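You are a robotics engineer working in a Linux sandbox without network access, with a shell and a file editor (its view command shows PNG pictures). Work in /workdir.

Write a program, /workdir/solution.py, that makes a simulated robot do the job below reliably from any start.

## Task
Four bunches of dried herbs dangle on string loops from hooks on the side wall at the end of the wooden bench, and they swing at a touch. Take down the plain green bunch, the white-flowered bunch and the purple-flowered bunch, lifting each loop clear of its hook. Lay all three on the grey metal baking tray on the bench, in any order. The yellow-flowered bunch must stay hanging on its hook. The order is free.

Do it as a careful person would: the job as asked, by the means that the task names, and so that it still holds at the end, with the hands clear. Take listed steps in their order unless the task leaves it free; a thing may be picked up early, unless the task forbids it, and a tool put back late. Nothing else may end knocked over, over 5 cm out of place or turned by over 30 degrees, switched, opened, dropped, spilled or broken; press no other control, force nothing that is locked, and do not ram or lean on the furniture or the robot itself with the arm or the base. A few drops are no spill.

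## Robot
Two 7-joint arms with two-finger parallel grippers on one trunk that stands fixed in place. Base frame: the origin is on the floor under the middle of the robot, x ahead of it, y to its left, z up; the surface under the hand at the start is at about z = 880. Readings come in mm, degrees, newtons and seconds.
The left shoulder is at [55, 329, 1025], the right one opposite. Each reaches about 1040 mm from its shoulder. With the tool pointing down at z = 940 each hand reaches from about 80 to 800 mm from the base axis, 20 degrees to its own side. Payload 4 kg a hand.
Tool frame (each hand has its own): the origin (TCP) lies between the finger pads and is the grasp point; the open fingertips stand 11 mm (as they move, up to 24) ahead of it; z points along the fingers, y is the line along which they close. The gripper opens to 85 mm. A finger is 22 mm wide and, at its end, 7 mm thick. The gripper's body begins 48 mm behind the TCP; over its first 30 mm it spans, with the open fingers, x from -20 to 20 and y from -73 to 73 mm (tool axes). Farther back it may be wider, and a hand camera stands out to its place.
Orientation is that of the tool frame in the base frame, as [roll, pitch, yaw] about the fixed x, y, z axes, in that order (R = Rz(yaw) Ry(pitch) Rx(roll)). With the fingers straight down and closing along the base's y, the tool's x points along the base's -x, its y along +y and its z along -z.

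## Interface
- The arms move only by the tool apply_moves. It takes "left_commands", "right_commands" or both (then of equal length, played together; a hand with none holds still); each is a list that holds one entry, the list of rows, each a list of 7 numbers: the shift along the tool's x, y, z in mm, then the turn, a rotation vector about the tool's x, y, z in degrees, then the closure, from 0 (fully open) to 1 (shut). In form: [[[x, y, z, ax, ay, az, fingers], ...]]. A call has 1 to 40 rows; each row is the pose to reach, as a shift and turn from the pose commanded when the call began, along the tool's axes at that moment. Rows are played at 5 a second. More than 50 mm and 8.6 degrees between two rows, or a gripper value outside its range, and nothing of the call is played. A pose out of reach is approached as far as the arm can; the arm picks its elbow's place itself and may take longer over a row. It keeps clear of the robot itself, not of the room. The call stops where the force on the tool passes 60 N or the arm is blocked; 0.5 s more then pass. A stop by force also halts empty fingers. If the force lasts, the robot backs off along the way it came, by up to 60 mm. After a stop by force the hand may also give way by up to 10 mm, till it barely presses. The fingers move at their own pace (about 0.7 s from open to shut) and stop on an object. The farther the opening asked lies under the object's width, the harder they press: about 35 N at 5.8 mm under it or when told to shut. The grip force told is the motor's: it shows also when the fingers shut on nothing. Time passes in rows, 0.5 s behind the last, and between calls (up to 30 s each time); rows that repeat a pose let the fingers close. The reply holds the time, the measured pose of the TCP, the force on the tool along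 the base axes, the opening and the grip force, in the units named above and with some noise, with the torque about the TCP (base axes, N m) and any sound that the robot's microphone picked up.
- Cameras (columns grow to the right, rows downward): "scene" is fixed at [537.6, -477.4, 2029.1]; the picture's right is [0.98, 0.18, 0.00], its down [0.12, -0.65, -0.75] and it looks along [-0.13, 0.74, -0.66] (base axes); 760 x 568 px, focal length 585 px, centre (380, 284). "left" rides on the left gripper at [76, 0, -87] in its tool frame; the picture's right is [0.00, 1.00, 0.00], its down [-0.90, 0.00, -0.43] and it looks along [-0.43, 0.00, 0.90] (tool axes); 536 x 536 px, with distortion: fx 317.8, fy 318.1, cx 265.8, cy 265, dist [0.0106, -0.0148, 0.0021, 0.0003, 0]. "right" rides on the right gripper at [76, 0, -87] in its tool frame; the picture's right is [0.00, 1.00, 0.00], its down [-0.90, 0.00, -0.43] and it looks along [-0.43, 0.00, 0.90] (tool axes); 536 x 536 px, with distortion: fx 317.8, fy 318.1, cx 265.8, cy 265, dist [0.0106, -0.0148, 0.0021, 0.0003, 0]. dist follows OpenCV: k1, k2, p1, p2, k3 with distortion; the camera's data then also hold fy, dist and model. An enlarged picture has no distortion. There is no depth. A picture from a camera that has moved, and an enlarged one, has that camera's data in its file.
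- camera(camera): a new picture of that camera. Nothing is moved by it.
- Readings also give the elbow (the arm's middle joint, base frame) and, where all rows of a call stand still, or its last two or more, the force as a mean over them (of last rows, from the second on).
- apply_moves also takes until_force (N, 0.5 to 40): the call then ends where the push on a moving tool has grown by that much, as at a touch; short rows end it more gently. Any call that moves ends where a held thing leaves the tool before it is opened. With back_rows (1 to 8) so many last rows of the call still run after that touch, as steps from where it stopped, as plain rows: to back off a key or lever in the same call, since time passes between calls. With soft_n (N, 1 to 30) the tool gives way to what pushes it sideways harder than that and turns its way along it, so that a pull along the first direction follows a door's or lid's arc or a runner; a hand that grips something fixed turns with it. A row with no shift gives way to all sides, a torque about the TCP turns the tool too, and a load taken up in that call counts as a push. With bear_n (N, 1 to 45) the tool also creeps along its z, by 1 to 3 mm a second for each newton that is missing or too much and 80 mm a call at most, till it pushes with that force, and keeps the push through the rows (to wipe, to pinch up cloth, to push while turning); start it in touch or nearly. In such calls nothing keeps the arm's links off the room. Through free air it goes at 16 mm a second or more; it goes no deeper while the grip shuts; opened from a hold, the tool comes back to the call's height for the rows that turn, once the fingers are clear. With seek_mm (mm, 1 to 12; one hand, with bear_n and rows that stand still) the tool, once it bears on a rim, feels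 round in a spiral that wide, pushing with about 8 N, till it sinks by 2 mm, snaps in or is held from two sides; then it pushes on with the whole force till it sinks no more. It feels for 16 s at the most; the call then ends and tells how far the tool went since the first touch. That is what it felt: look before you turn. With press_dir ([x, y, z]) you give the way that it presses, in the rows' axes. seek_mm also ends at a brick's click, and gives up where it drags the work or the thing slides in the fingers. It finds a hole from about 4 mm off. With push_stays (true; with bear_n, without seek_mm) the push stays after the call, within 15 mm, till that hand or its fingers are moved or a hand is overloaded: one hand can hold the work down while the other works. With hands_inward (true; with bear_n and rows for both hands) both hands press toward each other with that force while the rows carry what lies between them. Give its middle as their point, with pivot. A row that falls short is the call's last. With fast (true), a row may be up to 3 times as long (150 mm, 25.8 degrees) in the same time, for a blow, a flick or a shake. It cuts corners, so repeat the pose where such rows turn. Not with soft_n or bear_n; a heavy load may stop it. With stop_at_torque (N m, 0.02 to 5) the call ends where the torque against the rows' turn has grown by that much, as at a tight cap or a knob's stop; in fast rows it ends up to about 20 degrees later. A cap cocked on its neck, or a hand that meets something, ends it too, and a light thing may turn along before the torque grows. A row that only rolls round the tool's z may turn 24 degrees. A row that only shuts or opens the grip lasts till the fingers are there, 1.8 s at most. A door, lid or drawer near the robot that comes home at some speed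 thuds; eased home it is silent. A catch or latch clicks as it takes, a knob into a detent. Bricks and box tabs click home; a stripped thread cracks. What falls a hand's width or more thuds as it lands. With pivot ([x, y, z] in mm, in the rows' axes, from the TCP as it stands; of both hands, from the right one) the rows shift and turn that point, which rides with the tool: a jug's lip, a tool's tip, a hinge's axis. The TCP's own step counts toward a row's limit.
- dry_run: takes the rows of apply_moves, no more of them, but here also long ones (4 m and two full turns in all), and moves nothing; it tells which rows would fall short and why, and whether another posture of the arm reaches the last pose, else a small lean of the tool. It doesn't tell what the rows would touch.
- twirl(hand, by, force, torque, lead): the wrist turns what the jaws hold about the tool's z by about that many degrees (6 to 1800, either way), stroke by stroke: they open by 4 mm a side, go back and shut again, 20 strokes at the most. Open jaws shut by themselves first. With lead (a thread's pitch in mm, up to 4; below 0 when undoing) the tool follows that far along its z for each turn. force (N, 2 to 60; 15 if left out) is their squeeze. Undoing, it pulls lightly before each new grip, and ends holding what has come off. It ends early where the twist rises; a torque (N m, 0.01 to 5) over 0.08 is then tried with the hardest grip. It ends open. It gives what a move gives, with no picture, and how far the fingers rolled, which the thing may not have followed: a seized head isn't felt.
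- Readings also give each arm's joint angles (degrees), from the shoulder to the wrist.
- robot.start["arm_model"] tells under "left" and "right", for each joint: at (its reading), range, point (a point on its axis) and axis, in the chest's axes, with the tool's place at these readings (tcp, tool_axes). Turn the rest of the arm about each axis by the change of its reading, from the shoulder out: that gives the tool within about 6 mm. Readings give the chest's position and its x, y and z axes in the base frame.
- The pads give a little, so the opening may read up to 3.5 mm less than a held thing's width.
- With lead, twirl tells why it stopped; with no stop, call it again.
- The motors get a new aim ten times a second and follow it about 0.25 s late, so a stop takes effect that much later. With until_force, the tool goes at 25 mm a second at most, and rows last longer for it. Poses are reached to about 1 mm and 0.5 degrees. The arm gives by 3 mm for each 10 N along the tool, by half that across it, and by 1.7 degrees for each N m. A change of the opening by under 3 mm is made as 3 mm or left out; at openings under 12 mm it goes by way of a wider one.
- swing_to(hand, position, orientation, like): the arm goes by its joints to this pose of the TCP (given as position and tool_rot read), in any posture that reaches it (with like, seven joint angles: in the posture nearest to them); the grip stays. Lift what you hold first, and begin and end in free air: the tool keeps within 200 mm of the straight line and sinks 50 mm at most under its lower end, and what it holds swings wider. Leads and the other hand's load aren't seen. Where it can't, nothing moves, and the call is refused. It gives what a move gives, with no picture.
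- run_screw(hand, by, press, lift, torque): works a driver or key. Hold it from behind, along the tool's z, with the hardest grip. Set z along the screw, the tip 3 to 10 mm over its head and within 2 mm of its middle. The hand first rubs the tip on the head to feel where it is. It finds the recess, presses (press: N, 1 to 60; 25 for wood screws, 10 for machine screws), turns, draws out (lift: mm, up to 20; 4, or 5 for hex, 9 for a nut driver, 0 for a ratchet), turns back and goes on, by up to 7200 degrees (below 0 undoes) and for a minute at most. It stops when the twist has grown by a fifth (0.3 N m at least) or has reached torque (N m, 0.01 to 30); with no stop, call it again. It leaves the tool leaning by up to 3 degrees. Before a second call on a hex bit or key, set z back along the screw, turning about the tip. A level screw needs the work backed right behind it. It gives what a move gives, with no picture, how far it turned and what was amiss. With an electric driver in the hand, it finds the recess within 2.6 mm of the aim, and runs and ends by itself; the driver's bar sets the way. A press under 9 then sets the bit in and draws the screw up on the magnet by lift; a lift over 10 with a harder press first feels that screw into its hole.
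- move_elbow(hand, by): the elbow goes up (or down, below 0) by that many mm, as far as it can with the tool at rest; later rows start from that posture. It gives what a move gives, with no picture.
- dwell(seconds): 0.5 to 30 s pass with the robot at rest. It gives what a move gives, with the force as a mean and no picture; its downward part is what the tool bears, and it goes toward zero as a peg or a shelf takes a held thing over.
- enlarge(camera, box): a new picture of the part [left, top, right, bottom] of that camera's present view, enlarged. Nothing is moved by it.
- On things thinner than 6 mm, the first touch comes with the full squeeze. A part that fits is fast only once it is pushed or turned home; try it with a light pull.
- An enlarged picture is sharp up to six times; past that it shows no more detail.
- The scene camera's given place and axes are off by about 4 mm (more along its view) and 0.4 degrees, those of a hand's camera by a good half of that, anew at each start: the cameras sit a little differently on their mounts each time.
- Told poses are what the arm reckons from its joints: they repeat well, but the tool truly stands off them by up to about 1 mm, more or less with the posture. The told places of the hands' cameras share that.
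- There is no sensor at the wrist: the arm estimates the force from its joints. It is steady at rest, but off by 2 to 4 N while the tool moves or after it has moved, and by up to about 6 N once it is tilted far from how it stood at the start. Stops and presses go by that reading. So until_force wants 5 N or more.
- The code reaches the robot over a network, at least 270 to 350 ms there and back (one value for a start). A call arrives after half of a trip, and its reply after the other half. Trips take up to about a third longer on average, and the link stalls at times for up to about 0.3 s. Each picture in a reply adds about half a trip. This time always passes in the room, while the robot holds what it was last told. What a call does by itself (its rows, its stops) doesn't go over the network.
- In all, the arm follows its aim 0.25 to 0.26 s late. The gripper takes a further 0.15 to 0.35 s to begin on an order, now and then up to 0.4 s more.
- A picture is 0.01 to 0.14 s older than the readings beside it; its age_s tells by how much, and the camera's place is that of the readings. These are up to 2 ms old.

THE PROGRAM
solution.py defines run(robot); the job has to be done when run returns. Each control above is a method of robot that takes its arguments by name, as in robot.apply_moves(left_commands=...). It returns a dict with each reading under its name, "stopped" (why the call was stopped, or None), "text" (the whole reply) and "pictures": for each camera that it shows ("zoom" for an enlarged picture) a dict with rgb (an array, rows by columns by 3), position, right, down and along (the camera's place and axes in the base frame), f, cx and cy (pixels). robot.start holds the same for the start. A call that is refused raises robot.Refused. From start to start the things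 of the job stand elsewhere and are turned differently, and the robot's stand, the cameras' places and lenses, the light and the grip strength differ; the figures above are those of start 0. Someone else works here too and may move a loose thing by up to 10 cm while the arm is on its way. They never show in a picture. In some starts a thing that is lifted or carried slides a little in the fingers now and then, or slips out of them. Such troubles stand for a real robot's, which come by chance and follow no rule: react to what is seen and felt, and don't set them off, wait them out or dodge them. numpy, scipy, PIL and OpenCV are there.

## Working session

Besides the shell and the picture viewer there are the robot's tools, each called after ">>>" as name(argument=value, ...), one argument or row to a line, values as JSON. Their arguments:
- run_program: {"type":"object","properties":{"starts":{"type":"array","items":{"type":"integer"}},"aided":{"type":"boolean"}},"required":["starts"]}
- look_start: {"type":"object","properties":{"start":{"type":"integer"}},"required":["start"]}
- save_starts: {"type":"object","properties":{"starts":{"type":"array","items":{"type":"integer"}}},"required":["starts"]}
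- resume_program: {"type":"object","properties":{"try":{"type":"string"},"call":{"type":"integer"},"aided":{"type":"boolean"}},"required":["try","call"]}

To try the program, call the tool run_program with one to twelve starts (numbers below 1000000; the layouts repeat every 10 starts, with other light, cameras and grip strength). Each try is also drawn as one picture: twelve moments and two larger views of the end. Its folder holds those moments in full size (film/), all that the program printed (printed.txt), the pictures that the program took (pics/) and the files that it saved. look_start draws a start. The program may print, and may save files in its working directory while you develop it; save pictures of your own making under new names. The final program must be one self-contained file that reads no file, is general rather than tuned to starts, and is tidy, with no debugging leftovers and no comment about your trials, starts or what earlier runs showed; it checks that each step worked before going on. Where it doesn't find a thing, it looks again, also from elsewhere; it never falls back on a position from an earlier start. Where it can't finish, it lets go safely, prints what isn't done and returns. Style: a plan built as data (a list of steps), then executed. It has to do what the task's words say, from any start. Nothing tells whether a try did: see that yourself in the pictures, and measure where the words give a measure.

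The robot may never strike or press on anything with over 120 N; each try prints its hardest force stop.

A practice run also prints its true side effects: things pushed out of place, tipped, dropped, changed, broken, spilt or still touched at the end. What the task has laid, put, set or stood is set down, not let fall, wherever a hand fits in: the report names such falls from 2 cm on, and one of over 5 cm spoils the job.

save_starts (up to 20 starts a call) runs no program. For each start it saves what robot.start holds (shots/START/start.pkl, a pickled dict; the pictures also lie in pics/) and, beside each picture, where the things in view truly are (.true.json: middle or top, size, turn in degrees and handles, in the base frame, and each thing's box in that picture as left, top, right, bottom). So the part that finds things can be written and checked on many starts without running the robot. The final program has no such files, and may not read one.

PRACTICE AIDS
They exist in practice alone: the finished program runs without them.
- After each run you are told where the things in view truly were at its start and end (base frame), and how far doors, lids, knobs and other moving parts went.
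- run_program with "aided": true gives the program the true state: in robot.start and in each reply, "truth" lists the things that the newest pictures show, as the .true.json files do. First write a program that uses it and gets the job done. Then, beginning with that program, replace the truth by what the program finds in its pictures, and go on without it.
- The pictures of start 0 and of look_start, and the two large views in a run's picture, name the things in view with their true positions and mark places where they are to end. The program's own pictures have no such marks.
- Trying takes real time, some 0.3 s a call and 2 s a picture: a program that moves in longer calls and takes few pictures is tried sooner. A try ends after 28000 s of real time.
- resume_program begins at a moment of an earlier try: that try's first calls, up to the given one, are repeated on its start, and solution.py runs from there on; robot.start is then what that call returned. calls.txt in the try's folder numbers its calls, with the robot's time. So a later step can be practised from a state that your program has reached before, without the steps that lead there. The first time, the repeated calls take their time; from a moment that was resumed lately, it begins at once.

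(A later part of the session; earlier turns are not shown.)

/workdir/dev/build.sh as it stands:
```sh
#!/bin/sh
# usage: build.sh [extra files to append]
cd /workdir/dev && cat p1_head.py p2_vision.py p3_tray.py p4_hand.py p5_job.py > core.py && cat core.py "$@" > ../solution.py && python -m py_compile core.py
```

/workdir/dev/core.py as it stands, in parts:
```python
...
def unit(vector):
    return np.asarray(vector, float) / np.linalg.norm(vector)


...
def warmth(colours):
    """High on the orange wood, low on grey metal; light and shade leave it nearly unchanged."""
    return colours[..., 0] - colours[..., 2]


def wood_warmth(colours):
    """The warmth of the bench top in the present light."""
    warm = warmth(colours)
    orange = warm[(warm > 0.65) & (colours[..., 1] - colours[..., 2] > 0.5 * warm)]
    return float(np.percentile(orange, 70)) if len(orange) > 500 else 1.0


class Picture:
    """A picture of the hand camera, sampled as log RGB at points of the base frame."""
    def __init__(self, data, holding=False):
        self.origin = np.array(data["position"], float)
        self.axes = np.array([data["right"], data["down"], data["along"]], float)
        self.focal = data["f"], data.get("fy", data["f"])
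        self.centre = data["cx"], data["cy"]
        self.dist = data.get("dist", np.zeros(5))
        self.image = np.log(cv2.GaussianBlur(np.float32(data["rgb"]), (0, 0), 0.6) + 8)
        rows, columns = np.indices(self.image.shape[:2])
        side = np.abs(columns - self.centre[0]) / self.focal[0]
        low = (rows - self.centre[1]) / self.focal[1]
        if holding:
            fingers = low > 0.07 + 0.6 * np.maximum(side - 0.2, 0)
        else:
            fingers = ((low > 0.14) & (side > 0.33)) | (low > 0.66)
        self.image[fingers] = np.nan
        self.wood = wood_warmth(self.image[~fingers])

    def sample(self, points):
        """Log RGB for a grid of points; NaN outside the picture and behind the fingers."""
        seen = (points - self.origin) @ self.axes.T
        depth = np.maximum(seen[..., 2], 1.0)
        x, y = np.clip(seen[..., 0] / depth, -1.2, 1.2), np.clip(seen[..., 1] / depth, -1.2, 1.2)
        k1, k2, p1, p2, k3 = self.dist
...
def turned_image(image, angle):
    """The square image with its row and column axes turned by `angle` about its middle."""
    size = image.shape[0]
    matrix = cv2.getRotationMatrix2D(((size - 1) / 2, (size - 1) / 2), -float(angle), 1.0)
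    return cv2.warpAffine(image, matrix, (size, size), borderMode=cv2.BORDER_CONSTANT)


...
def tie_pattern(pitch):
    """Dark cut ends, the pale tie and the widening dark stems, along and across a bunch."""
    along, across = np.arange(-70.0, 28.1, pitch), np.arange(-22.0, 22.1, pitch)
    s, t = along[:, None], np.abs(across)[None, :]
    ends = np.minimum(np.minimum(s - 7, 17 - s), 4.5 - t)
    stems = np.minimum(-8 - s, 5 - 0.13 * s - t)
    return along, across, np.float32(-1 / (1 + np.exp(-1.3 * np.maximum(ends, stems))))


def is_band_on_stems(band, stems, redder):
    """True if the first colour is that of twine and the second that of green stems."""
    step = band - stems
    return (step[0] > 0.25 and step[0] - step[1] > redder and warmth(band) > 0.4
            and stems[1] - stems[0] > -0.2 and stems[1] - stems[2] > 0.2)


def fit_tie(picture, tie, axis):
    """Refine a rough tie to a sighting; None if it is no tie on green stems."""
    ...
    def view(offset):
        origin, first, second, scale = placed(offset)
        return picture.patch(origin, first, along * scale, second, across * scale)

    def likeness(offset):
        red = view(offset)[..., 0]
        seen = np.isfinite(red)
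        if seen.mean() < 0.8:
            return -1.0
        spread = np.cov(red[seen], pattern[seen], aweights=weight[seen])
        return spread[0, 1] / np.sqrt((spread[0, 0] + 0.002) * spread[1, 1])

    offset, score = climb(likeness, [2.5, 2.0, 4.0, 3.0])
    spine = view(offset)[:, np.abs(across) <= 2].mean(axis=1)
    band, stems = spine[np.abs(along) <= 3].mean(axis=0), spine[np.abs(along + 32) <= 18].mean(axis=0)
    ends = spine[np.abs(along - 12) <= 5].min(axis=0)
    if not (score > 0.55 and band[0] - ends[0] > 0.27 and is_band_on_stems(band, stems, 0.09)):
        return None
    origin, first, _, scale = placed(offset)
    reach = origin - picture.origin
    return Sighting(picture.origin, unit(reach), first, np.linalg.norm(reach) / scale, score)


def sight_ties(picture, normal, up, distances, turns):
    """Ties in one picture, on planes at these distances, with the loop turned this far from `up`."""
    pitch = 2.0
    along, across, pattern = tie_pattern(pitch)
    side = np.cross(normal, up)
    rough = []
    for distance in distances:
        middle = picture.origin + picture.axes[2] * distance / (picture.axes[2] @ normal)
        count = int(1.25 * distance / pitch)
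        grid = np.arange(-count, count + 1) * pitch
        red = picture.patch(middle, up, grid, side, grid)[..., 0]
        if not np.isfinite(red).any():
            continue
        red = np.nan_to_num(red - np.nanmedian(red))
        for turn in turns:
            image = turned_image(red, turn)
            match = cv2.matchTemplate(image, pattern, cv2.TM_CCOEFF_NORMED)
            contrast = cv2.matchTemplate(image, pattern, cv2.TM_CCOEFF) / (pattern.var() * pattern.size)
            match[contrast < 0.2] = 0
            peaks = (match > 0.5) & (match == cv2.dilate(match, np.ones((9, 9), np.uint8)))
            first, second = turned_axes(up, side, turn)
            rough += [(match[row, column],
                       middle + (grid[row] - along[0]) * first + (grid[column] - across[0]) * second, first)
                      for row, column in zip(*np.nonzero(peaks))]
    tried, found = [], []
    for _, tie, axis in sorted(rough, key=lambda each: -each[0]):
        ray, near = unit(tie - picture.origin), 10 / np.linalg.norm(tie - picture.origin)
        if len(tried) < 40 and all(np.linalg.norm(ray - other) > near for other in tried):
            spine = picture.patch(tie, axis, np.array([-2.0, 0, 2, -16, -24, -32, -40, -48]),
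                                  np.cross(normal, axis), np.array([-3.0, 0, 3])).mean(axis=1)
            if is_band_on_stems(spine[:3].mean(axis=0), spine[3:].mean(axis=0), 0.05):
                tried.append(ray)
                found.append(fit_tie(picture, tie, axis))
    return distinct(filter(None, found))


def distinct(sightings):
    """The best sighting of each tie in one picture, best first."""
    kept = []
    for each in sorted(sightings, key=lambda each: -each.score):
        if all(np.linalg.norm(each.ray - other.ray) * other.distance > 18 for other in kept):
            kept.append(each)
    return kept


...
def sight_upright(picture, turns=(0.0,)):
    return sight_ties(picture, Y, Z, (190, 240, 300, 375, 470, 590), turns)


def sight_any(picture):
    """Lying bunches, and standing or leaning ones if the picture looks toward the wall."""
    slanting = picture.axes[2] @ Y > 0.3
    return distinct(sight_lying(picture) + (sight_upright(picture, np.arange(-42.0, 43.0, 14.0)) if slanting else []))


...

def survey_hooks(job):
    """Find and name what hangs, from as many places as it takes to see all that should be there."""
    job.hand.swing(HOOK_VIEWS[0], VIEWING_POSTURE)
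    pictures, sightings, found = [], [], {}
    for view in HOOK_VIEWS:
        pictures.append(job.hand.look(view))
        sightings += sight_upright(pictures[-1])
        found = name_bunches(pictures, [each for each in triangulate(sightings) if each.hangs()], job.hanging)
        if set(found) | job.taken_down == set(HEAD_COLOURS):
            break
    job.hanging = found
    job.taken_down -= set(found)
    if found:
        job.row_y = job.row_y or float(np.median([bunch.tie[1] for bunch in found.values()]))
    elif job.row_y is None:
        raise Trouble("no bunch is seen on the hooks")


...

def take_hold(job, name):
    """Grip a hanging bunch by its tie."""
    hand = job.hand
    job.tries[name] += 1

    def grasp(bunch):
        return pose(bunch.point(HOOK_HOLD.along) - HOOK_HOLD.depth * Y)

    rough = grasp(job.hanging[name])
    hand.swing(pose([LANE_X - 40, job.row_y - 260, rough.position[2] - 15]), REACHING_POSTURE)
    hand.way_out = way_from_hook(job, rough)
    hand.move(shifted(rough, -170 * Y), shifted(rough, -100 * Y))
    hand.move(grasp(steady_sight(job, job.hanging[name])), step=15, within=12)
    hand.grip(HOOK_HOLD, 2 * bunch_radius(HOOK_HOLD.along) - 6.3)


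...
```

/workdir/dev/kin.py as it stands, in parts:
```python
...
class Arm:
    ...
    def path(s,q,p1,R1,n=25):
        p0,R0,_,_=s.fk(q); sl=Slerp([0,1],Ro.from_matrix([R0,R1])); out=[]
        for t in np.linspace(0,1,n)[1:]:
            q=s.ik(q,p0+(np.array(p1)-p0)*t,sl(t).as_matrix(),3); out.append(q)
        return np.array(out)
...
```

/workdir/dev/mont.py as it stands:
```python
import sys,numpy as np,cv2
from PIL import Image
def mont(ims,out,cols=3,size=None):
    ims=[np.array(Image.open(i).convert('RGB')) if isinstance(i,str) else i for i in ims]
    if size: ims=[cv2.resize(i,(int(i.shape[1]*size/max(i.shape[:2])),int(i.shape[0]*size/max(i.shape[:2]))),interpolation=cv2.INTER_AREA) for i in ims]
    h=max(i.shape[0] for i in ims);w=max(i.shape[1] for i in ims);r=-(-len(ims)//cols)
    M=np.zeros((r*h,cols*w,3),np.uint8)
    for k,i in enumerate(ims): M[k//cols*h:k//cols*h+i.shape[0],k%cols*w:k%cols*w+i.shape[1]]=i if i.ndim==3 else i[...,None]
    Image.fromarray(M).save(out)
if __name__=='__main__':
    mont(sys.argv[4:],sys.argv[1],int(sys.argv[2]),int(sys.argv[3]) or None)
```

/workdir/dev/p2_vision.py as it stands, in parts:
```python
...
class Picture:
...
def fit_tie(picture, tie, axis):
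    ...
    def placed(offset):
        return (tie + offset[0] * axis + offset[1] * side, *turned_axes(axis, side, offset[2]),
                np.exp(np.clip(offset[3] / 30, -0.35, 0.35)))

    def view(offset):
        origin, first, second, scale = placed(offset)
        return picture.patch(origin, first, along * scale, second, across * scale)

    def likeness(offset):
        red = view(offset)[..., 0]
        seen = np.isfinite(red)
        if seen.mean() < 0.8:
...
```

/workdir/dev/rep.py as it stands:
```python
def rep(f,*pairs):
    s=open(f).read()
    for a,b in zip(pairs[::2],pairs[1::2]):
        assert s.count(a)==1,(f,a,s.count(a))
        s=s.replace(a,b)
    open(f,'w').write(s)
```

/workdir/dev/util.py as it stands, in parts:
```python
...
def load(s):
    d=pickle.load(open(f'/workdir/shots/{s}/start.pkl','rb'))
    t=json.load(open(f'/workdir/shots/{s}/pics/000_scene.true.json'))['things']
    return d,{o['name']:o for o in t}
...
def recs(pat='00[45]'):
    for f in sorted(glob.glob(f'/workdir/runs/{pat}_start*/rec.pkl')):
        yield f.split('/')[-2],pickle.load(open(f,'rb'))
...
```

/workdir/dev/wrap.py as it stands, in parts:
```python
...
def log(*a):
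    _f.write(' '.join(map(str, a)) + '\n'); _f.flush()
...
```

```bash
cd /workdir/dev && cat t_feat.py t_stray.py; ls -la /tmp/*.pkl; nproc; ls /workdir/runs | tr '\n' ' '
```

```text
from util import *
import sys
from multiprocessing import Pool
src=open('core.py').read()
a=src.index("    if not (score > 0.55"); b=src.index("\n",a)
exec(src[:a]+"    if not score>0.5:"+src[b:])
warnings.simplefilter('ignore'); cv2.setNumThreads(1)
def work(job):
    n,i,r=job; p=Picture(r['pic']); D=[]; ss=sight_any(p)
    H=[(np.array(r['truth'][k]['handles'][0]),np.array(r['truth'][k]['centre'])) for k in ('mint','yarrow','oregano','tansy')]; got=set()
    def patch(tie,ray,axis): return p.patch(tie,axis,np.arange(-230.,91),unit(np.cross(ray,axis)),np.arange(-60.,61)).astype(np.float16)
    for s in ss:
        d=[np.linalg.norm(np.cross(h-s.origin,s.ray))+99*(s.axis@(h-c)<0) for h,c in H]
        if min(d)<10: got.add(np.argmin(d))
        D.append((n,i,int(min(d)<10),s.score,patch(s.origin+s.ray*s.distance,s.ray,s.axis)))
    for k,(h,c) in enumerate(H):
        if k not in got and 850<h[2]<1200:
            pt=patch(h,unit(h-p.origin),unit(h-c))
            if np.isfinite(pt[160:258,45:76]).all(): D.append((n,i,2,0,pt))
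    return D
J=[(n,i,r) for n,rec in recs(sys.argv[1]) for i,r in enumerate(rec) if r['name'] in('survey_bench','check_laid')][::int(sys.argv[2])]
with Pool(2) as P: D=sum(P.map(work,J),[])
pickle.dump(D,open('/tmp/feat2.pkl','wb')); print(len(J),np.bincount([d[2] for d in D]))
from mont import mont
M=[d for d in D if d[2]==2]; T=sorted([d for d in D if d[2]==1],key=lambda d:d[3])[:13]
mont([np.clip(np.nan_to_num(np.exp(d[4].astype(float))-8),0,255).astype(np.uint8)[::-1] for d in T+M[::max(1,len(M)//26)][:26]],'a.png',13)
from util import *
from mont import mont
import sys,time
from core import *
np.set_printoptions(suppress=True,precision=2,linewidth=220); warnings.simplefilter('ignore')
ims=[]
for a in sys.argv[1:]:
    n,i,j=a.split(':'); R=pickle.load(open(f'../runs/{n}/rec.pkl','rb'))[int(i):int(j)+1]; S=[];P=[]
    for r in R:
        p=Picture(r['pic']); P.append(p); ss=sight_any(p); S+=ss; im=r['pic']['rgb'].copy()
        for s in ss:
            t=s.origin+s.ray*s.distance; u,v=np.int_(proj(r['pic'],[t,t-s.axis*70])).tolist(); cv2.circle(im,u,9,(0,255,255)); cv2.line(im,u,v,(0,255,255))
        ims.append(im)
    M=find_machines(P)
    for uv in proj(R[-1]['pic'],M[M[:,2]<905,:3]): cv2.circle(ims[-1],np.int_(uv).tolist(),2,(255,0,255),-1)
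    T=R[-1]['truth']
    print(a,[(T[k]['handles'][0],unit(np.subtract(T[k]['handles'][0],T[k]['centre']))) for k in ('mint','yarrow','oregano') if T[k]['centre'][2]<1200])
    print('   ',[(b.tie.round(),b.axis) for b in triangulate(S)])
mont(ims,"a.png",5,330)
-rw-r--r-- 1 agent agent 155264015 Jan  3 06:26 /tmp/feat.pkl
-rw-r--r-- 1 agent agent 456461808 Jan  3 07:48 /tmp/feat2.pkl
2
002_start0 002_start4 003_start4 004_start0 004_start2 004_start3 004_start4 004_start5 004_start7 005_start1 005_start12 005_start14 005_start15 005_start17 005_start18 005_start19 005_start6 005_start8 005_start9 006_start9 007_start4 007_start9 008_start1 008_start7 008_start9 009_start1 009_start3 009_start9 010_start10 010_start11 010_start12 010_start13 010_start14 010_start15 010_start16 010_start17 010_start18 010_start19 
```

```bash
cd /workdir/dev && cat > t_green.py <<'EOF'
from util import *
from mont import mont
from core import *
import sys
J=[(n,i,r) for n,rec in recs('00[89]') for i,r in enumerate(rec) if r['name']=='survey_bench']
print(len(J)); ims=[]
for n,i,r in J[int(sys.argv[1])::len(J)//6][:6]:
    p=Picture(r['pic']); L=p.image; R,G,B=L[...,0],L[...,1],L[...,2]
    g=np.minimum((G-B)-2*(R-G),(G-B)*1.2)
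    ims+=[r['pic']['rgb'],np.dstack([np.uint8(np.clip(np.nan_to_num(g)*500+20,0,255))]*3)]; print(n,i)
mont(ims,'a.png',4,400)
EOF
python t_green.py 7
```

```text
233
008_start1 15
008_start9 8
009_start1 26
009_start3 29
009_start3 81
009_start9 14
```

View /workdir/dev/a.png

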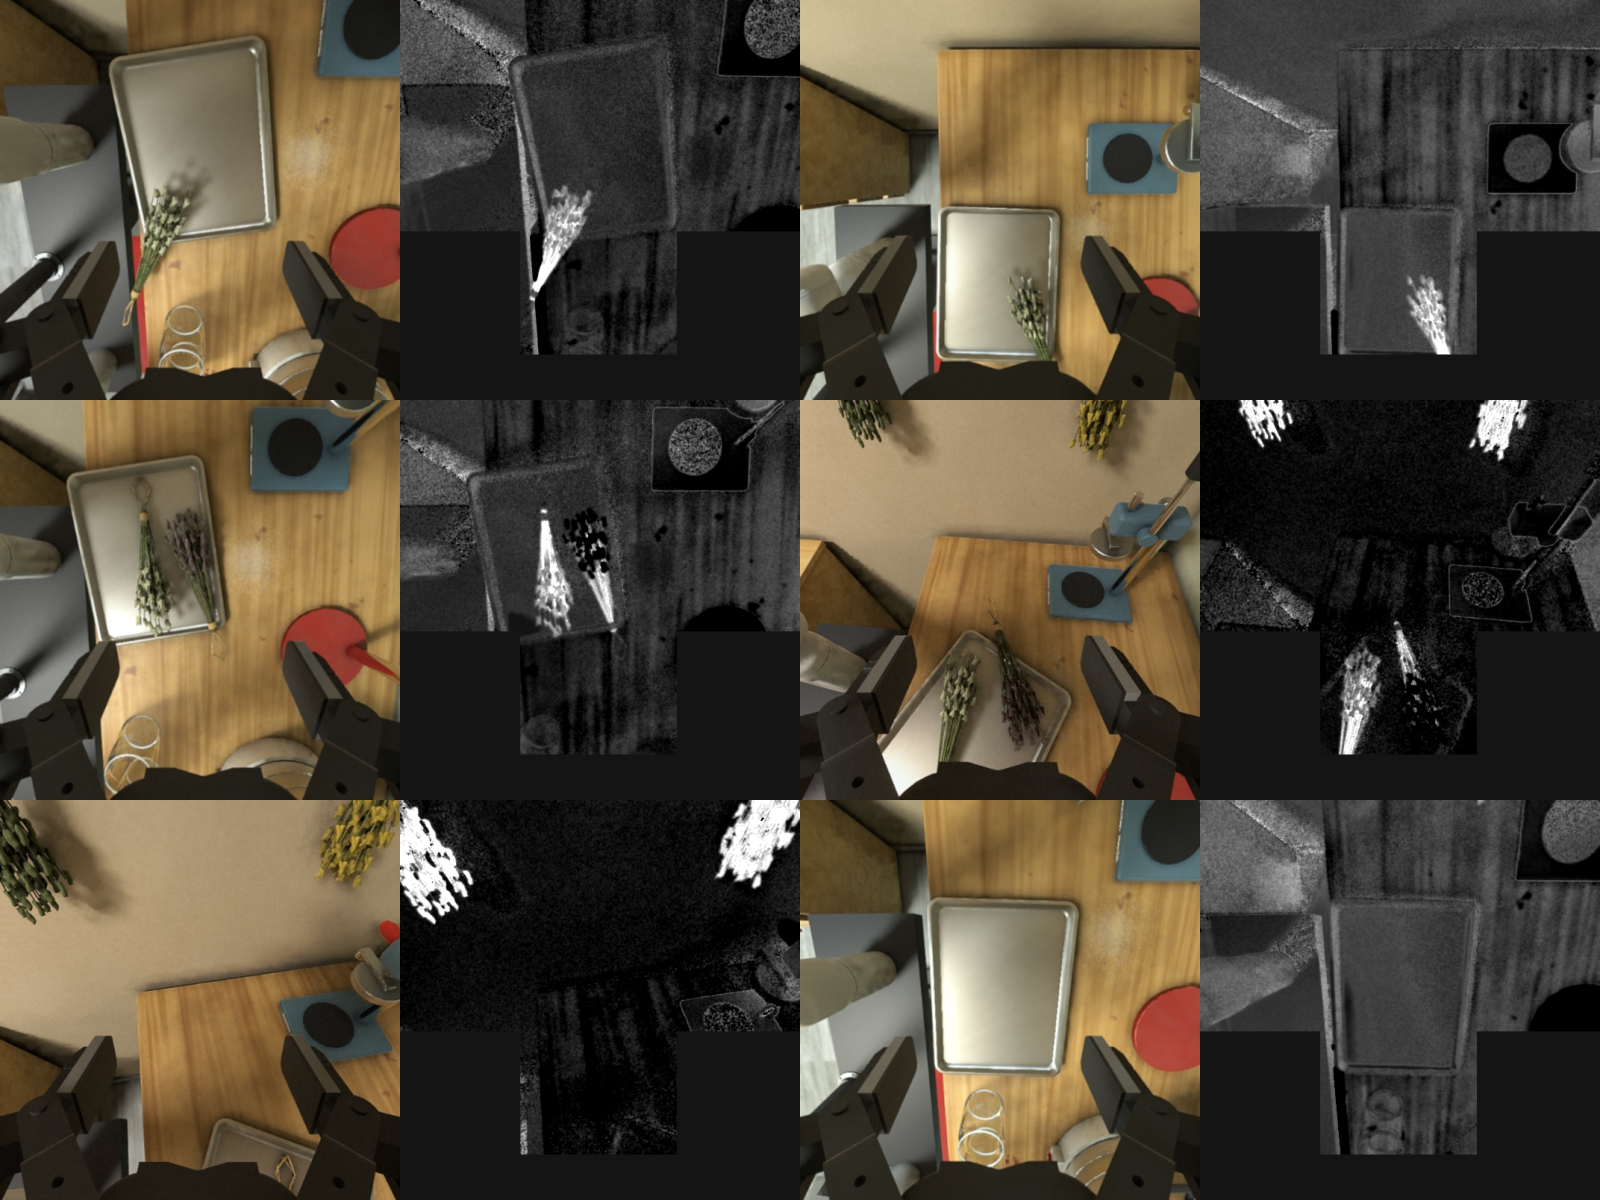

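```bash
cd /workdir/dev && cp core.py core_old.py && cat > t_det.py <<'EOF'
# usage: t_det.py MODULE SET [k=v ...]
from util import *
import sys,importlib,warnings,time,os
from multiprocessing import Pool
C=importlib.import_module(sys.argv[1]); unit=C.unit
for kv in sys.argv[3:]: k,v=kv.split('='); setattr(C,k,float(v))
warnings.simplefilter('ignore'); cv2.setNumThreads(1); np.set_printoptions(suppress=True,precision=1)
SET=sys.argv[2]
def work(job):
    n,i,r=job; p=C.Picture(r['pic']); D=[]
    H=[(np.array(r['truth'][k]['handles'][0]),np.array(r['truth'][k]['centre'])) for k in ('mint','yarrow','oregano','tansy')]; got=set()
    if SET=='hang': ss=C.sight_upright(p)
    elif SET=='close': ss=C.sight_ties(p,C.Y,C.Z,[H[3][0][1]-p.origin[1]],(-12.,0,12))
    else: ss=C.sight_any(p)
    def patch(tie,ray,axis): return p.patch(tie,axis,np.arange(-150.,61),unit(np.cross(ray,axis)),np.arange(-50.,51)).astype(np.float16)
    for s in ss:
        d=[np.linalg.norm(np.cross(h-s.origin,s.ray))+99*(s.axis@(h-c)<0) for h,c in H]; k=np.argmin(d); h,c=H[k]
        if min(d)<12: got.add(k)
        a=unit(h-c); side=unit(np.cross(s.ray,a)); e=s.origin+s.ray*((h-s.origin)@s.ray)-h
        ang=np.degrees(np.arcsin(unit(s.axis-s.ray*(s.axis@s.ray))@side))
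        D.append((n,i,int(min(d)<12),s.score,patch(s.origin+s.ray*s.distance,s.ray,s.axis),(e@side,e@np.cross(side,s.ray),ang,100*np.log(np.linalg.norm(h-s.origin)/s.distance))))
    for k,(h,c) in enumerate(H):
        if k not in got and (850<h[2]<1200 if SET not in('hang','close') else h[2]>1300):
            pt=patch(h,unit(h-p.origin),unit(h-c))
            if np.isfinite(pt[80:178,35:66]).all(): D.append((n,i,2,0,pt,None))
    return D
f=f'/tmp/set_{SET}.pkl'
if not os.path.exists(f):
    pat,names,stride={'stray':('00[689]',('survey_bench','check_laid'),2),'laid':('010',('check_laid',),1),'hang':('010',('survey_hooks',),1),'close':('010',('take_hold',),1)}[SET]
    pickle.dump([(n,i,r) for n,rec in recs(pat) for i,r in enumerate(rec) if r['name'] in names][::stride],open(f,'wb'))
J=pickle.load(open(f,'rb')); t=time.time()
with Pool(2) as P: D=sum(P.map(work,J),[])
E=np.array([d[5] for d in D if d[2]==1])
print(*sys.argv[1:],len(J),'false/true/missed',np.bincount([d[2] for d in D],minlength=3),'err side,along,ang,size',E.mean(0),E.std(0),'score',np.percentile([d[3]*100 for d in D if d[2]==1],[0,10,50]),round(time.time()-t),'s')
from mont import mont
M=[d for d in D if d[2]==2][:30]; F=[d for d in D if d[2]==0][:15]
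if M+F: mont([np.clip(np.nan_to_num(np.exp(d[4].astype(float))-8),0,255).astype(np.uint8)[::-1] for d in F]+[np.zeros((211,101,3),np.uint8)]*(15-len(F))+[np.clip(np.nan_to_num(np.exp(d[4].astype(float))-8),0,255).astype(np.uint8)[::-1] for d in M],'a.png',15)
pickle.dump([d[:4]+(d[5],) for d in D],open('/tmp/det.pkl','wb'))
EOF
rm /tmp/feat2.pkl /tmp/feat.pkl
python - <<'EOF'
from rep import rep
rep('p2_vision.py',
'''def wood_warmth(''','''def greenness(colours):
    """High on the stems of the herbs; low on twine, wood, metal, the wall and the machines."""
    red, green, blue = np.moveaxis(colours, -1, 0)
    return np.minimum(3 * green - 2 * red - blue, 1.2 * (green - blue))


def wood_warmth(''',
'''"""Dark cut ends, the pale tie and the widening dark stems, along and across a bunch."""''','''"""The cut ends, the gap of the tie and the widening stems, along and across a bunch."""''',
'np.float32(-1 / (1 + np.exp','np.float32(1 / (1 + np.exp',
'''def is_band_on_stems(band, stems, redder):
    """True if the first colour is that of twine and the second that of green stems."""
    step = band - stems
    return (step[0] > 0.25 and step[0] - step[1] > redder and warmth(band) > 0.4
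            and stems[1] - stems[0] > -0.2 and stems[1] - stems[2] > 0.2)


''','KR=0.5; KS=0.55; KM=0.45; KC=0.12\n',
'''        red = view(offset)[..., 0]
        seen = np.isfinite(red)
        if seen.mean() < 0.8:
            return -1.0
        spread = np.cov(red[seen], pattern[seen], aweights=weight[seen])''','''        colours = view(offset)
        dark_green = greenness(colours) - KR * colours[..., 0]
        seen = np.isfinite(dark_green)
        if seen.mean() < 0.8:
            return -1.0
        spread = np.cov(dark_green[seen], pattern[seen], aweights=weight[seen])''',
'''    ends = spine[np.abs(along - 12) <= 5].min(axis=0)
    if not (score > 0.55 and band[0] - ends[0] > 0.27 and is_band_on_stems(band, stems, 0.09)):''','''    is_twine = warmth(band) > 0.4 and band[0] - stems[0] > 0.25 and greenness(stems) - greenness(band) > 0.12
    if not (score > KS and is_twine):''',
'''        red = picture.patch(middle, up, grid, side, grid)[..., 0]
        if not np.isfinite(red).any():
            continue
        red = np.nan_to_num(red - np.nanmedian(red))
        for turn in turns:
            image = turned_image(red, turn)''','''        green = greenness(picture.patch(middle, up, grid, side, grid))
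        if not np.isfinite(green).any():
            continue
        green = np.nan_to_num(green - np.nanmedian(green))
        for turn in turns:
            image = turned_image(green, turn)''',
'match[contrast < 0.2] = 0','match[contrast < KC] = 0','(match > 0.5)','(match > KM)',
'''            spine = picture.patch(tie, axis, np.array([-2.0, 0, 2, -16, -24, -32, -40, -48]),
                                  np.cross(normal, axis), np.array([-3.0, 0, 3])).mean(axis=1)
            if is_band_on_stems(spine[:3].mean(axis=0), spine[3:].mean(axis=0), 0.05):
                tried.append(ray)
                found.append(fit_tie(picture, tie, axis))''','''            tried.append(ray)
            found.append(fit_tie(picture, tie, axis))''')
EOF
./build.sh wrap.py; for s in hang close laid stray; do python t_det.py core_old $s;  python t_det.py core $s; done
```

```text
core_old hang 40 false/true/missed [  0 100   0] err side,along,ang,size [-1.   2.3  0.  -5.7] [2.2 2.2 1.3 4.4] score [84.7 86.2 91.4] 10 s
core hang 40 false/true/missed [ 75 100   0] err side,along,ang,size [-1.6  2.1  0.1 -6.1] [2.2 2.2 1.  2.1] score [87.1 92.4 94.4] 22 s
core_old close 31 false/true/missed [ 0 31  0] err side,along,ang,size [-1.4 -0.1  0.1  2. ] [1.7 1.6 0.3 1.6] score [88.2 89.2 91.5] 2 s
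core close 31 false/true/missed [24 34  0] err side,along,ang,size [-1.5 -0.2 -0.2  3.4] [1.9 1.6 0.4 2.3] score [85.  92.2 93.2] 6 s
core_old laid 30 false/true/missed [ 2 60  0] err side,along,ang,size [ 0.   3.3 -0.4  8.8] [2.3 2.4 1.3 9.9] score [70.4 74.5 80.3] 38 s
core laid 30 false/true/missed [53 60  0] err side,along,ang,size [-1.4  3.1 -0.4  1.8] [1.5 2.3 0.8 4.3] score [83.9 88.1 90.4] 50 s
core_old stray 122 false/true/missed [ 22 117  36] err side,along,ang,size [ 1.   2.9 -0.7  1. ] [ 3.1  2.7  5.6 17.4] score [59.9 65.3 75.2] 184 s
core stray 122 false/true/missed [324 156   6] err side,along,ang,size [ 0.1  2.7  0.5 -3.1] [ 1.9  2.6  6.7 12.9] score [55.3 69.9 85.9] 250 s
```

```bash
cd /workdir/dev && python - <<'EOF'
import pickle,numpy as np
D=pickle.load(open('/tmp/det.pkl','rb'))
print(np.sort([round(d[3],2) for d in D if d[2]==0])[::-1][:60]); print(np.sort([round(d[3],2) for d in D if d[2]==1])[:30])
EOF
sed -i 's/F=\[d for d in D if d\[2\]==0\]\[:15\]/F=sorted([d for d in D if d[2]==0],key=lambda d:-d[3])[:15]/' t_det.py; python t_det.py core stray KS=0.66 KM=0.5
```

```text
[0.82 0.82 0.81 0.81 0.81 0.8  0.79 0.79 0.79 0.79 0.78 0.78 0.78 0.78
 0.78 0.78 0.78 0.77 0.77 0.77 0.77 0.77 0.76 0.76 0.76 0.76 0.76 0.75
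 0.75 0.75 0.74 0.74 0.74 0.74 0.73 0.73 0.73 0.73 0.72 0.72 0.71 0.71
 0.71 0.71 0.71 0.71 0.71 0.71 0.71 0.71 0.7  0.7  0.7  0.7  0.7  0.7
 0.7  0.7  0.7  0.7 ]
[0.55 0.59 0.61 0.62 0.63 0.64 0.65 0.65 0.66 0.68 0.68 0.68 0.69 0.69
 0.69 0.7  0.7  0.7  0.7  0.71 0.74 0.74 0.74 0.75 0.75 0.75 0.76 0.76
 0.76 0.76]
core stray KS=0.66 KM=0.5 122 false/true/missed [107 148  14] err side,along,ang,size [-0.   2.8  0.2 -2.2] [ 1.6  2.5  6.6 11.9] score [66.5 75.  86.1] 218 s
```

View /workdir/dev/a.png

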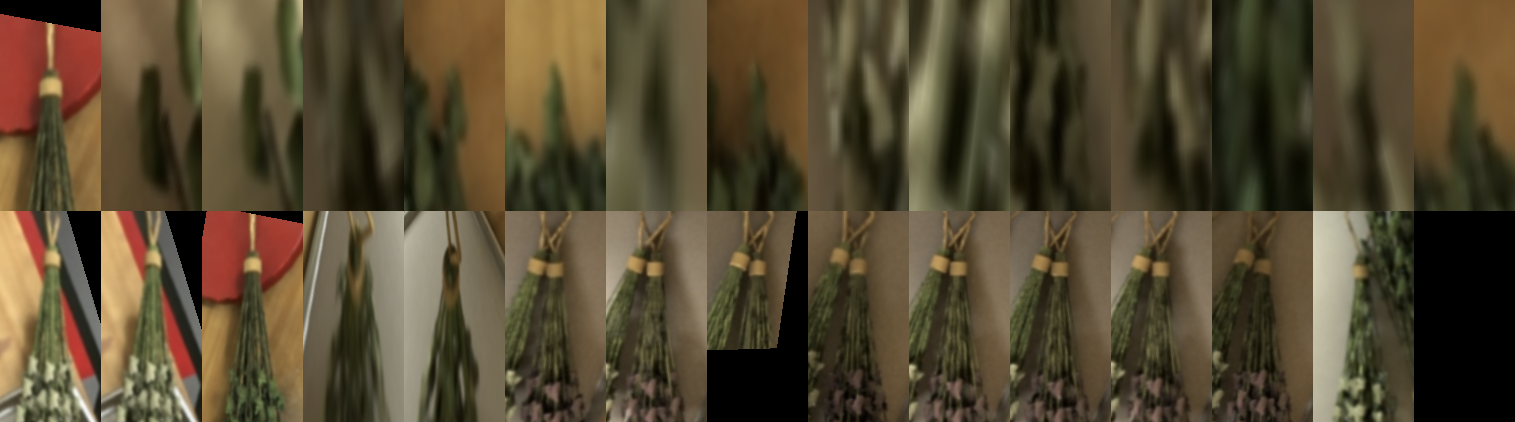

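```bash
cd /workdir/dev && python - <<'EOF'
from rep import rep
rep('p2_vision.py',
'''def greenness(colours):
    """High on the stems of the herbs; low on twine, wood, metal, the wall and the machines."""
    red, green, blue = np.moveaxis(colours, -1, 0)
    return np.minimum(3 * green - 2 * red - blue, 1.2 * (green - blue))
''','''def green_tint(colours):
    red, green, blue = np.moveaxis(colours, -1, 0)
    return np.minimum(3 * green - 2 * red - blue, 1.2 * (green - blue))
''',
'''        self.wood = wood_warmth(self.image[~fingers])
''','''        self.wood = wood_warmth(self.image[~fingers])
        self.tint = float(np.median(green_tint(self.image[~fingers])))

    def greenness(self, colours):
        """High on the stems of the herbs; about zero on twine, wood, metal, paint and the wall."""
        return np.clip(green_tint(colours) - self.tint, 0, 0.5)
''',
'greenness(colours) - KR','picture.greenness(colours) - KR',
'greenness(stems) - greenness(band)','picture.greenness(stems) - picture.greenness(band)',
'''        green = greenness(picture.patch(middle, up, grid, side, grid))
        if not np.isfinite(green).any():
            continue
        green = np.nan_to_num(green - np.nanmedian(green))
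''','''        green = np.nan_to_num(picture.greenness(picture.patch(middle, up, grid, side, grid)))
''','KR=0.5; KS=0.55; KM=0.45','KR=0.3; KS=0.58; KM=0.45','other.distance > 18','other.distance > 13')
rep('t_det.py',"pickle.dump([d[:4]+(d[5],) for d in D],open('/tmp/det.pkl','wb'))","pickle.dump(D,open(f'/tmp/det_{SET}.pkl','wb'))")
EOF
./build.sh wrap.py; for s in hang close laid stray; do python t_det.py core $s; done
cat > t_f2.py <<'EOF'
import pickle,numpy as np,warnings
from core import green_tint,warmth
warnings.simplefilter('ignore'); np.set_printoptions(suppress=True,precision=2,linewidth=200)
D=sum([pickle.load(open(f'/tmp/det_{s}.pkl','rb')) for s in('hang','close','laid','stray')],[]); D=[d for d in D if d[2]<2]
s=np.arange(-150,61); t=np.arange(-50,51)
def f(d):
    P=d[4].astype(float); sp=P[:,abs(t)<=2].mean(1); g=green_tint(sp); dg=g-0.3*sp[:,0]
    m=lambda v,a,b:v[(s>=a)&(s<=b)].mean(0)
    band=m(sp,-3,3); stems=m(sp,-50,-14)
    return dict(score=d[3],ends=dg[(s>=7)&(s<=17)].max()-m(dg,-3,3),endg=g[(s>=7)&(s<=17)].max()-m(g,-3,3),endr=band[0]-sp[(s>=7)&(s<=17),0].min(),edge=(m(dg,-12,-9)-m(dg,-4,-1))/(m(dg,-50,-14)-m(dg,-3,3)),
      redder=(band-stems)[0]-(band-stems)[1],warmer=warmth(band)-warmth(stems),warm=warmth(band),light=(band-stems)[0],gs=m(g,-50,-14)-m(g,-3,3),past=m(g,24,34)-m(g,-3,3))
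F=[f(d) for d in D]; y=np.array([d[2] for d in D]); A={k:np.array([x[k] for x in F]) for k in F[0]}
for k,v in A.items(): print(k.ljust(7),'T',np.nanpercentile(v[y==1],[0,1,3,10,50,99]),'F',np.nanpercentile(v[y==0],[10,50,80,90,97,100]))
import sys
for e in sys.argv[1:]:
    ok=eval(e,dict(A)); print(e,'lost',(~ok&(y==1)).sum(),'of',y.sum(),'false',(ok&(y==0)).sum())
EOF
python t_f2.py
```

```text
core hang 40 false/true/missed [ 66 100   0] err side,along,ang,size [-1.7  2.   0.1 -6.3] [2.2 2.2 1.  2.2] score [86.  91.8 94.7] 20 s
core close 31 false/true/missed [19 33  0] err side,along,ang,size [-1.7 -0.2 -0.2  3.5] [1.8 1.6 0.4 1.8] score [91.6 92.1 93.8] 6 s
core laid 30 false/true/missed [36 60  0] err side,along,ang,size [-1.6  3.1 -0.3  0.6] [1.5 2.3 0.7 3.8] score [85.3 90.1 91.9] 42 s
core stray 122 false/true/missed [215 159   2] err side,along,ang,size [-0.   2.8  0.6 -5. ] [ 1.8  2.5  7.5 12.7] score [58.2 73.  87.3] 225 s
score   T [0.58 0.66 0.72 0.81 0.92 0.96] F [0.59 0.67 0.71 0.73 0.78 0.83]
ends    T [-0.02  0.35  0.38  0.45  0.58  0.85] F [-0.06 -0.    0.09  0.25  0.44  0.78]
endg    T [-0.02  0.14  0.18  0.23  0.34  0.58] F [-0.04  0.01  0.05  0.14  0.28  0.42]
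endr    T [0.01 0.38 0.48 0.59 0.82 1.31] F [-0.09 -0.03  0.17  0.41  0.69  1.34]
edge    T [0.02 0.58 0.7  0.77 0.9  1.14] F [0.32 0.69 1.2  1.29 1.4  1.87]
redder  T [0.11 0.13 0.14 0.15 0.17 0.26] F [-0.01  0.07  0.16  0.22  0.27  0.32]
warmer  T [-0.01  0.01  0.04  0.07  0.19  0.31] F [-0.25 -0.1   0.16  0.27  0.41  0.55]
warm    T [0.48 0.59 0.6  0.62 0.69 0.9 ] F [0.41 0.48 0.68 0.77 0.84 0.98]
light   T [0.37 0.5  0.57 0.66 0.87 1.24] F [0.29 0.49 0.67 0.76 0.91 1.16]
gs      T [0.19 0.21 0.23 0.25 0.37 0.57] F [0.15 0.27 0.44 0.49 0.57 0.65]
past    T [-0.38 -0.12 -0.11 -0.09 -0.06  0.01] F [-0.11 -0.01  0.01  0.04  0.1   0.29]
```

```bash
cd /workdir/dev && python t_f2.py "(ends>0.27)" "(ends>0.27)&(redder>0.09)" "(ends>0.27)&(redder>0.09)&(score>0.64)" "(ends>0.27)&(redder>0.09)&(score>0.64)&(past<0.06)" "(ends>0.27)&(redder>0.09)&(score>0.64)&(light>0.4)&(warm>0.5)" "(endg>0.1)&(redder>0.09)&(score>0.64)" | tail -6
```

```text
(ends>0.27) lost 3 of 352 false 26
(ends>0.27)&(redder>0.09) lost 3 of 352 false 6
(ends>0.27)&(redder>0.09)&(score>0.64) lost 5 of 352 false 3
(ends>0.27)&(redder>0.09)&(score>0.64)&(past<0.06) lost 10 of 352 false 2
(ends>0.27)&(redder>0.09)&(score>0.64)&(light>0.4)&(warm>0.5) lost 5 of 352 false 1
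(endg>0.1)&(redder>0.09)&(score>0.64) lost 5 of 352 false 5
```

```bash
cd /workdir/dev && python - <<'EOF'
from rep import rep
rep('p2_vision.py','KR=0.3; KS=0.58; KM=0.45; KC=0.12\n','',
'''    def view(offset):
        origin, first, second, scale = placed(offset)
        return picture.patch(origin, first, along * scale, second, across * scale)
''','''    def view(offset):
        origin, first, second, scale = placed(offset)
        return picture.patch(origin, first, along * scale, second, across * scale)

    def dark_green(colours):
        return picture.greenness(colours) - 0.3 * colours[..., 0]
''',
'''        colours = view(offset)
        dark_green = picture.greenness(colours) - KR * colours[..., 0]
        seen = np.isfinite(dark_green)
''','''        image = dark_green(view(offset))
        seen = np.isfinite(image)
''','np.cov(dark_green[seen]','np.cov(image[seen]',
'''    is_twine = warmth(band) > 0.4 and band[0] - stems[0] > 0.25 and picture.greenness(stems) - picture.greenness(band) > 0.12
    if not (score > KS and is_twine):''','''    ends = dark_green(spine[np.abs(along - 12) <= 5]).max() - dark_green(band)
    redder, greener, _ = band - stems
    if not (score > 0.64 and ends > 0.25 and redder > max(0.35, greener + 0.09) and picture.greenness(stems) > 0.12):''',
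'contrast < KC','contrast < 0.12','match > KM','match > 0.45')
EOF
./build.sh wrap.py; for s in hang close laid stray; do python t_det.py core $s; done; grep -n "^pick_up" ../runs/009*/log.txt | cut -c1-170
```

```text
core hang 40 false/true/missed [  0 100   0] err side,along,ang,size [-1.7  2.   0.1 -6.3] [2.2 2.2 1.  2.2] score [86.  91.8 94.7] 19 s
core close 31 false/true/missed [ 0 33  0] err side,along,ang,size [-1.7 -0.2 -0.2  3.5] [1.8 1.6 0.4 1.8] score [91.6 92.1 93.8] 8 s
core laid 30 false/true/missed [ 1 60  0] err side,along,ang,size [-1.6  3.1 -0.3  0.6] [1.5 2.3 0.7 3.8] score [85.3 90.1 91.9] 48 s
core stray 122 false/true/missed [ 10 154   5] err side,along,ang,size [-0.1  2.9  0.8 -3.5] [1.4 2.4 2.  8.1] score [66.4 73.6 87.5] 230 s
../runs/009_start1/log.txt:61:pick_up (Bunch(tie=array([ 393.95538417,  362.13559718, 1103.80074395]), axis=array([0., 0., 1.])),)
../runs/009_start1/log.txt:136:pick_up (Bunch(tie=array([482.85608504, 187.5493627 , 914.45297058]), axis=array([ 0.19051771, -0.98012866, -0.05523413])),)
../runs/009_start1/log.txt:215:pick_up (Bunch(tie=array([454.58025565, 638.80480255, 931.80745589]), axis=array([0.20786446, 0.97792539, 0.02131415])),)
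../runs/009_start1/log.txt:247:pick_up (Bunch(tie=array([454.56026785, 637.40508143, 933.58402457]), axis=array([0.22485505, 0.97395424, 0.02921216])),)
../runs/009_start3/log.txt:129:pick_up (Bunch(tie=array([443.83104196, 426.70241236, 918.41737443]), axis=array([-0.35811125,  0.9329117 , -0.0378431 ])),)
../runs/009_start3/log.txt:186:pick_up (Bunch(tie=array([444.00441849, 427.04252829, 919.10121627]), axis=array([-0.35815042,  0.93301373, -0.03483756])),)
../runs/009_start3/log.txt:255:pick_up (Bunch(tie=array([330.9990641 , 164.35247493, 904.24687974]), axis=array([-0.25752818, -0.96110824, -0.09975064])),)
../runs/009_start3/log.txt:385:pick_up (Bunch(tie=array([715.71290494, 368.99904308, 893.49694384]), axis=array([ 0.98382912, -0.10340461, -0.14624551])),)
../runs/009_start9/log.txt:57:pick_up (Bunch(tie=array([648.01765779, 788.57131555, 866.48306534]), axis=array([ 0.77474571,  0.60529769, -0.18271234])),)
../runs/009_start9/log.txt:83:pick_up (Bunch(tie=array([636.86307351, 776.89161395, 891.13605667]), axis=array([ 0.76758189,  0.62157556, -0.15640294])),)
../runs/009_start9/log.txt:168:pick_up (Bunch(tie=array([258.04216703, 489.13303426, 910.39827929]), axis=array([ 0.72940435, -0.68018056, -0.0729636 ])),)
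```

View /workdir/dev/a.png

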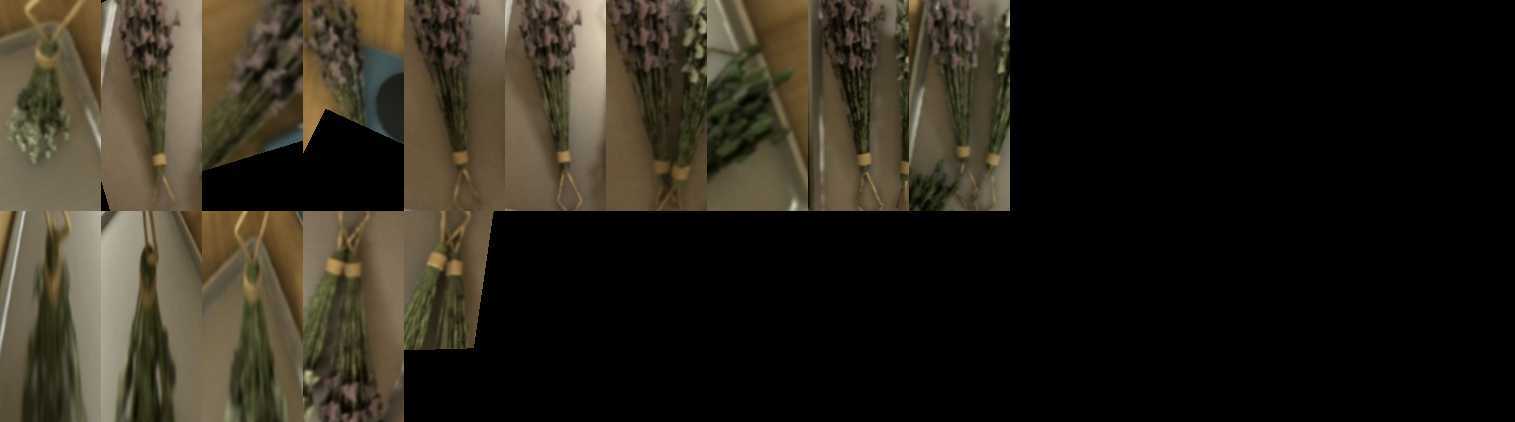

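```bash
cd /workdir && sed -n '215,233p;247,275p' runs/009_start1/log.txt | cut -c1-175; echo; sed -n '57,72p' runs/009_start9/log.txt | cut -c1-175
```

```text
pick_up (Bunch(tie=array([454.58025565, 638.80480255, 931.80745589]), axis=array([0.20786446, 0.97792539, 0.02131415])),)
   dry every row is in reach
   apply 460.7 [427, 333, 1199] F [-1, 2, -1] w 85.3 0.0 q [31, 8, 39, 70, -5, 102, 40] [121, 300, 1440] 
   apply 463.5 [355, 301, 1200] F [-1, 2, -1] w 85.3 0.0 q [35, -2, 28, 80, 1, 101, 95] [48, 345, 1445] 
   apply 473.1 [410, 479, 1093] F [-1, 2, -1] w 85.3 0.2 q [-55, 45, -100, 86, 55, 117, 175] [215, 578, 1327] 
   apply 474.1 [410, 479, 1092] F [-1, 1, 0] w 85.3 0.1 q [-55, 45, -99, 86, 55, 117, 175] [216, 578, 1327] 
   FAILED
withdraw ()
   apply 475.1 [409, 478, 1093] F [-1, 1, 0] w 85.3 0.0 q [-55, 44, -100, 86, 55, 117, 175] [215, 578, 1326] 
   apply 476.4 [409, 478, 1093] F [-1, 1, 0] w 85.3 0.1 q [-55, 44, -100, 86, 55, 117, 175] [215, 578, 1326] 
survey_hooks ()
   swing 490.6 [420, 350, 1340] F [-4, -1, -1] w 85.3 0.1 q [-101, -41, -99, 80, 49, 91, -88] [105, 52, 1338] 
   apply 491.6 [420, 349, 1340] F [-5, 0, -1] w 85.3 0.1 q [-102, -41, -99, 80, 49, 91, -88] [106, 50, 1335] 
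   pic 40 mint:[454, 638, 934]/77/89 yarrow:[354, 397, 900]/95/98 oregano:[394, 401, 900]/113/98 [360.0, 330.0] 98.0
   apply 494.0 [320, 351, 1340] F [-4, -1, -1] w 85.3 0.0 q [-81, -35, -90, 93, 53, 96, -93] [9, 83, 1362] 
   pic 41 mint:[454, 638, 934]/77/89 yarrow:[354, 397, 900]/95/98 oregano:[394, 401, 900]/113/98 [360.0, 330.0] 98.0
   => {'yellow': [582.0, 681.0, 1365.0]}
survey_bench ()
   apply 498.2 [359, 299, 1230] F [0, 1, -1] w 85.3 0.0 q [-99, -9, -96, 70, 0, 107, -87] [59, 254, 1438] 
pick_up (Bunch(tie=array([454.56026785, 637.40508143, 933.58402457]), axis=array([0.22485505, 0.97395424, 0.02921216])),)
   dry left hand would fall short: row 13, 14, 15 (row 13: joint 6, 7 at its end (1 is at the shoulder); short by 19.
   dry left hand would fall short: row 14, 15 (row 14: joint 6, 7 at its end (1 is at the shoulder); short by 47.0 mm
   dry left hand would fall short: row 13, 14, 15 (row 13: joint 6, 7 at its end (1 is at the shoulder); short by 10.
   dry every row is in reach
   apply 545.3 [427, 332, 1200] F [0, 1, 1] w 85.3 0.1 q [123, -30, 79, 71, 32, 111, 1] [183, 494, 1392] 
   apply 548.1 [355, 302, 1200] F [-2, 3, 0] w 85.3 0.0 q [113, -29, 62, 81, 27, 110, 58] [149, 512, 1394] 
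   apply 558.5 [426, 485, 1066] F [-1, 1, 0] w 85.3 0.0 q [60, 0, 56, 116, 43, 58, -42] [68, 331, 1446] 
   apply 563.4 [460, 561, 1010] F [-1, 2, 0] w 85.3 0.0 q [39, 32, 62, 104, 19, 49, -66] [242, 191, 1377] 
   pic 47 mint:[454, 638, 934]/77/89 yarrow:[354, 397, 900]/95/98 oregano:[394, 401, 900]/113/98 [360.0, 330.0] 98.0
   apply 566.0 [460, 561, 1010] F [-2, 1, 0] w 49.1 0.0 q [39, 32, 62, 105, 19, 49, -66] [241, 192, 1379] 
   apply 571.2 [453, 631, 937] F [-3, 0, 0] w 49.1 0.1 q [25, 39, 57, 110, 17, 32, -64] [306, 220, 1347] 
   apply 573.8 [454, 630, 938] F [-3, 0, 0] w 27.9 1.6 q [25, 39, 57, 110, 17, 32, -64] [306, 220, 1347] stopped in row 2 (left hand): the held thing left the tool; the comman
   apply 575.4 [454, 630, 938] F [-3, 0, 0] w 25.6 17.7 q [25, 39, 57, 110, 17, 32, -64] [306, 220, 1347] 
   apply 578.7 [458, 561, 1011] F [-3, 1, 0] w 25.2 17.1 q [39, 31, 62, 105, 19, 49, -67] [239, 191, 1380] 
carry_to_hub ()
   apply 584.3 [376, 354, 1162] F [0, 3, 0] w 25.6 16.4 q [90, -27, 52, 95, 32, 94, 34] [69, 518, 1401] 
   apply 589.9 [438, 366, 1200] F [-3, 2, 0] w 25.2 15.7 q [124, -18, 108, 68, 17, 105, -6] [141, 425, 1427] 
   apply 595.1 [359, 301, 1230] F [0, 3, 0] w 25.2 15.5 q [121, 1, 111, 74, 8, 107, -97] [62, 307, 1445] 
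   apply 597.0 [359, 301, 1230] F [0, 1, 0] w 24.8 24.6 q [121, 1, 111, 74, 9, 108, -97] [63, 308, 1445] 
bring_over_slot ()
   apply 598.1 [359, 301, 1230] F [0, 1, 0] w 24.8 25.2 q [121, 1, 111, 74, 9, 108, -97] [63, 308, 1445] 
   pic 48 mint:[362, 307, 1230]/84/95 yarrow:[310, 388, 900]/109/98 oregano:[351, 377, 901]/127/97 [360.0, 330.0] 98.0
   swing 605.6 [359, 301, 1231] F [-2, 2, 1] w 24.8 24.4 q [92, -1, 75, 73, 12, 109, -102] [70, 334, 1446] 
   apply 608.3 [292, 380, 1076] F [-1, 0, 0] w 24.8 24.4 q [90, -7, 55, 116, 34, 92, -133] [68, 383, 1442] 
   pic 49 mint:[295, 385, 1078]/84/69 yarrow:[310, 388, 900]/109/98 oregano:[351, 377, 901]/127/97 [360.0, 330.0] 98.0
   => [359. 325.] 98 slot 1 [([357.0, 396.0, 906.0], [-0.12, 0.99, -0.09], 0), ([396.0, 401.0, 909.0], [-0.36, 0.93, -0.08], -1)] cpu 0.5
lay_down ()
   apply 614.5 [292, 384, 962] F [-1, 1, -1] w 24.4 23.3 q [82, 10, 62, 131, 28, 60, -128] [80, 250, 1437] 

pick_up (Bunch(tie=array([648.01765779, 788.57131555, 866.48306534]), axis=array([ 0.77474571,  0.60529769, -0.18271234])),)
   FAILED
withdraw ()
   apply 112.5 [364, 358, 1229] F [0, 0, 0] w 85.1 0.1 q [47, 0, 43, 73, 10, 107, -91] [65, 334, 1446] 
survey_hooks ()
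   swing 120.2 [420, 350, 1340] F [0, 0, 1] w 85.1 0.1 q [-101, -41, -99, 80, 49, 91, -88] [106, 53, 1337] 
   apply 121.2 [420, 350, 1339] F [0, 0, 2] w 85.1 0.0 q [-102, -41, -99, 80, 49, 91, -88] [106, 52, 1338] 
   pic 12 yarrow:[632, 774, 892]/42/99 [365.0, 303.0] -92.0
   apply 124.3 [320, 351, 1340] F [0, 1, 1] w 85.1 0.1 q [-80, -36, -89, 94, 53, 96, -93] [7, 82, 1361] 
   pic 13 yarrow:[632, 774, 892]/42/99 [365.0, 303.0] -92.0
   => {'green': [189.0, 779.0, 1368.0], 'purple': [449.0, 778.0, 1369.0], 'yellow': [580.0, 780.0, 1369.0]}
survey_bench ()
   apply 128.7 [364, 358, 1230] F [0, 0, 0] w 85.1 0.0 q [-108, -7, -98, 71, 2, 106, -78] [67, 269, 1441] 
   pic 14 yarrow:[632, 774, 892]/42/99 [365.0, 303.0] -92.0
   swing 135.0 [364, 359, 1231] F [0, 0, 0] w 85.1 0.1 q [-22, 1, -27, 72, 11, 107, -92] [64, 337, 1446] 
   apply 139.6 [371, 489, 1290] F [1, 0, 0] w 85.1 0.0 q [-26, 5, -21, 60, 25, 111, -74] [88, 351, 1444] 
```

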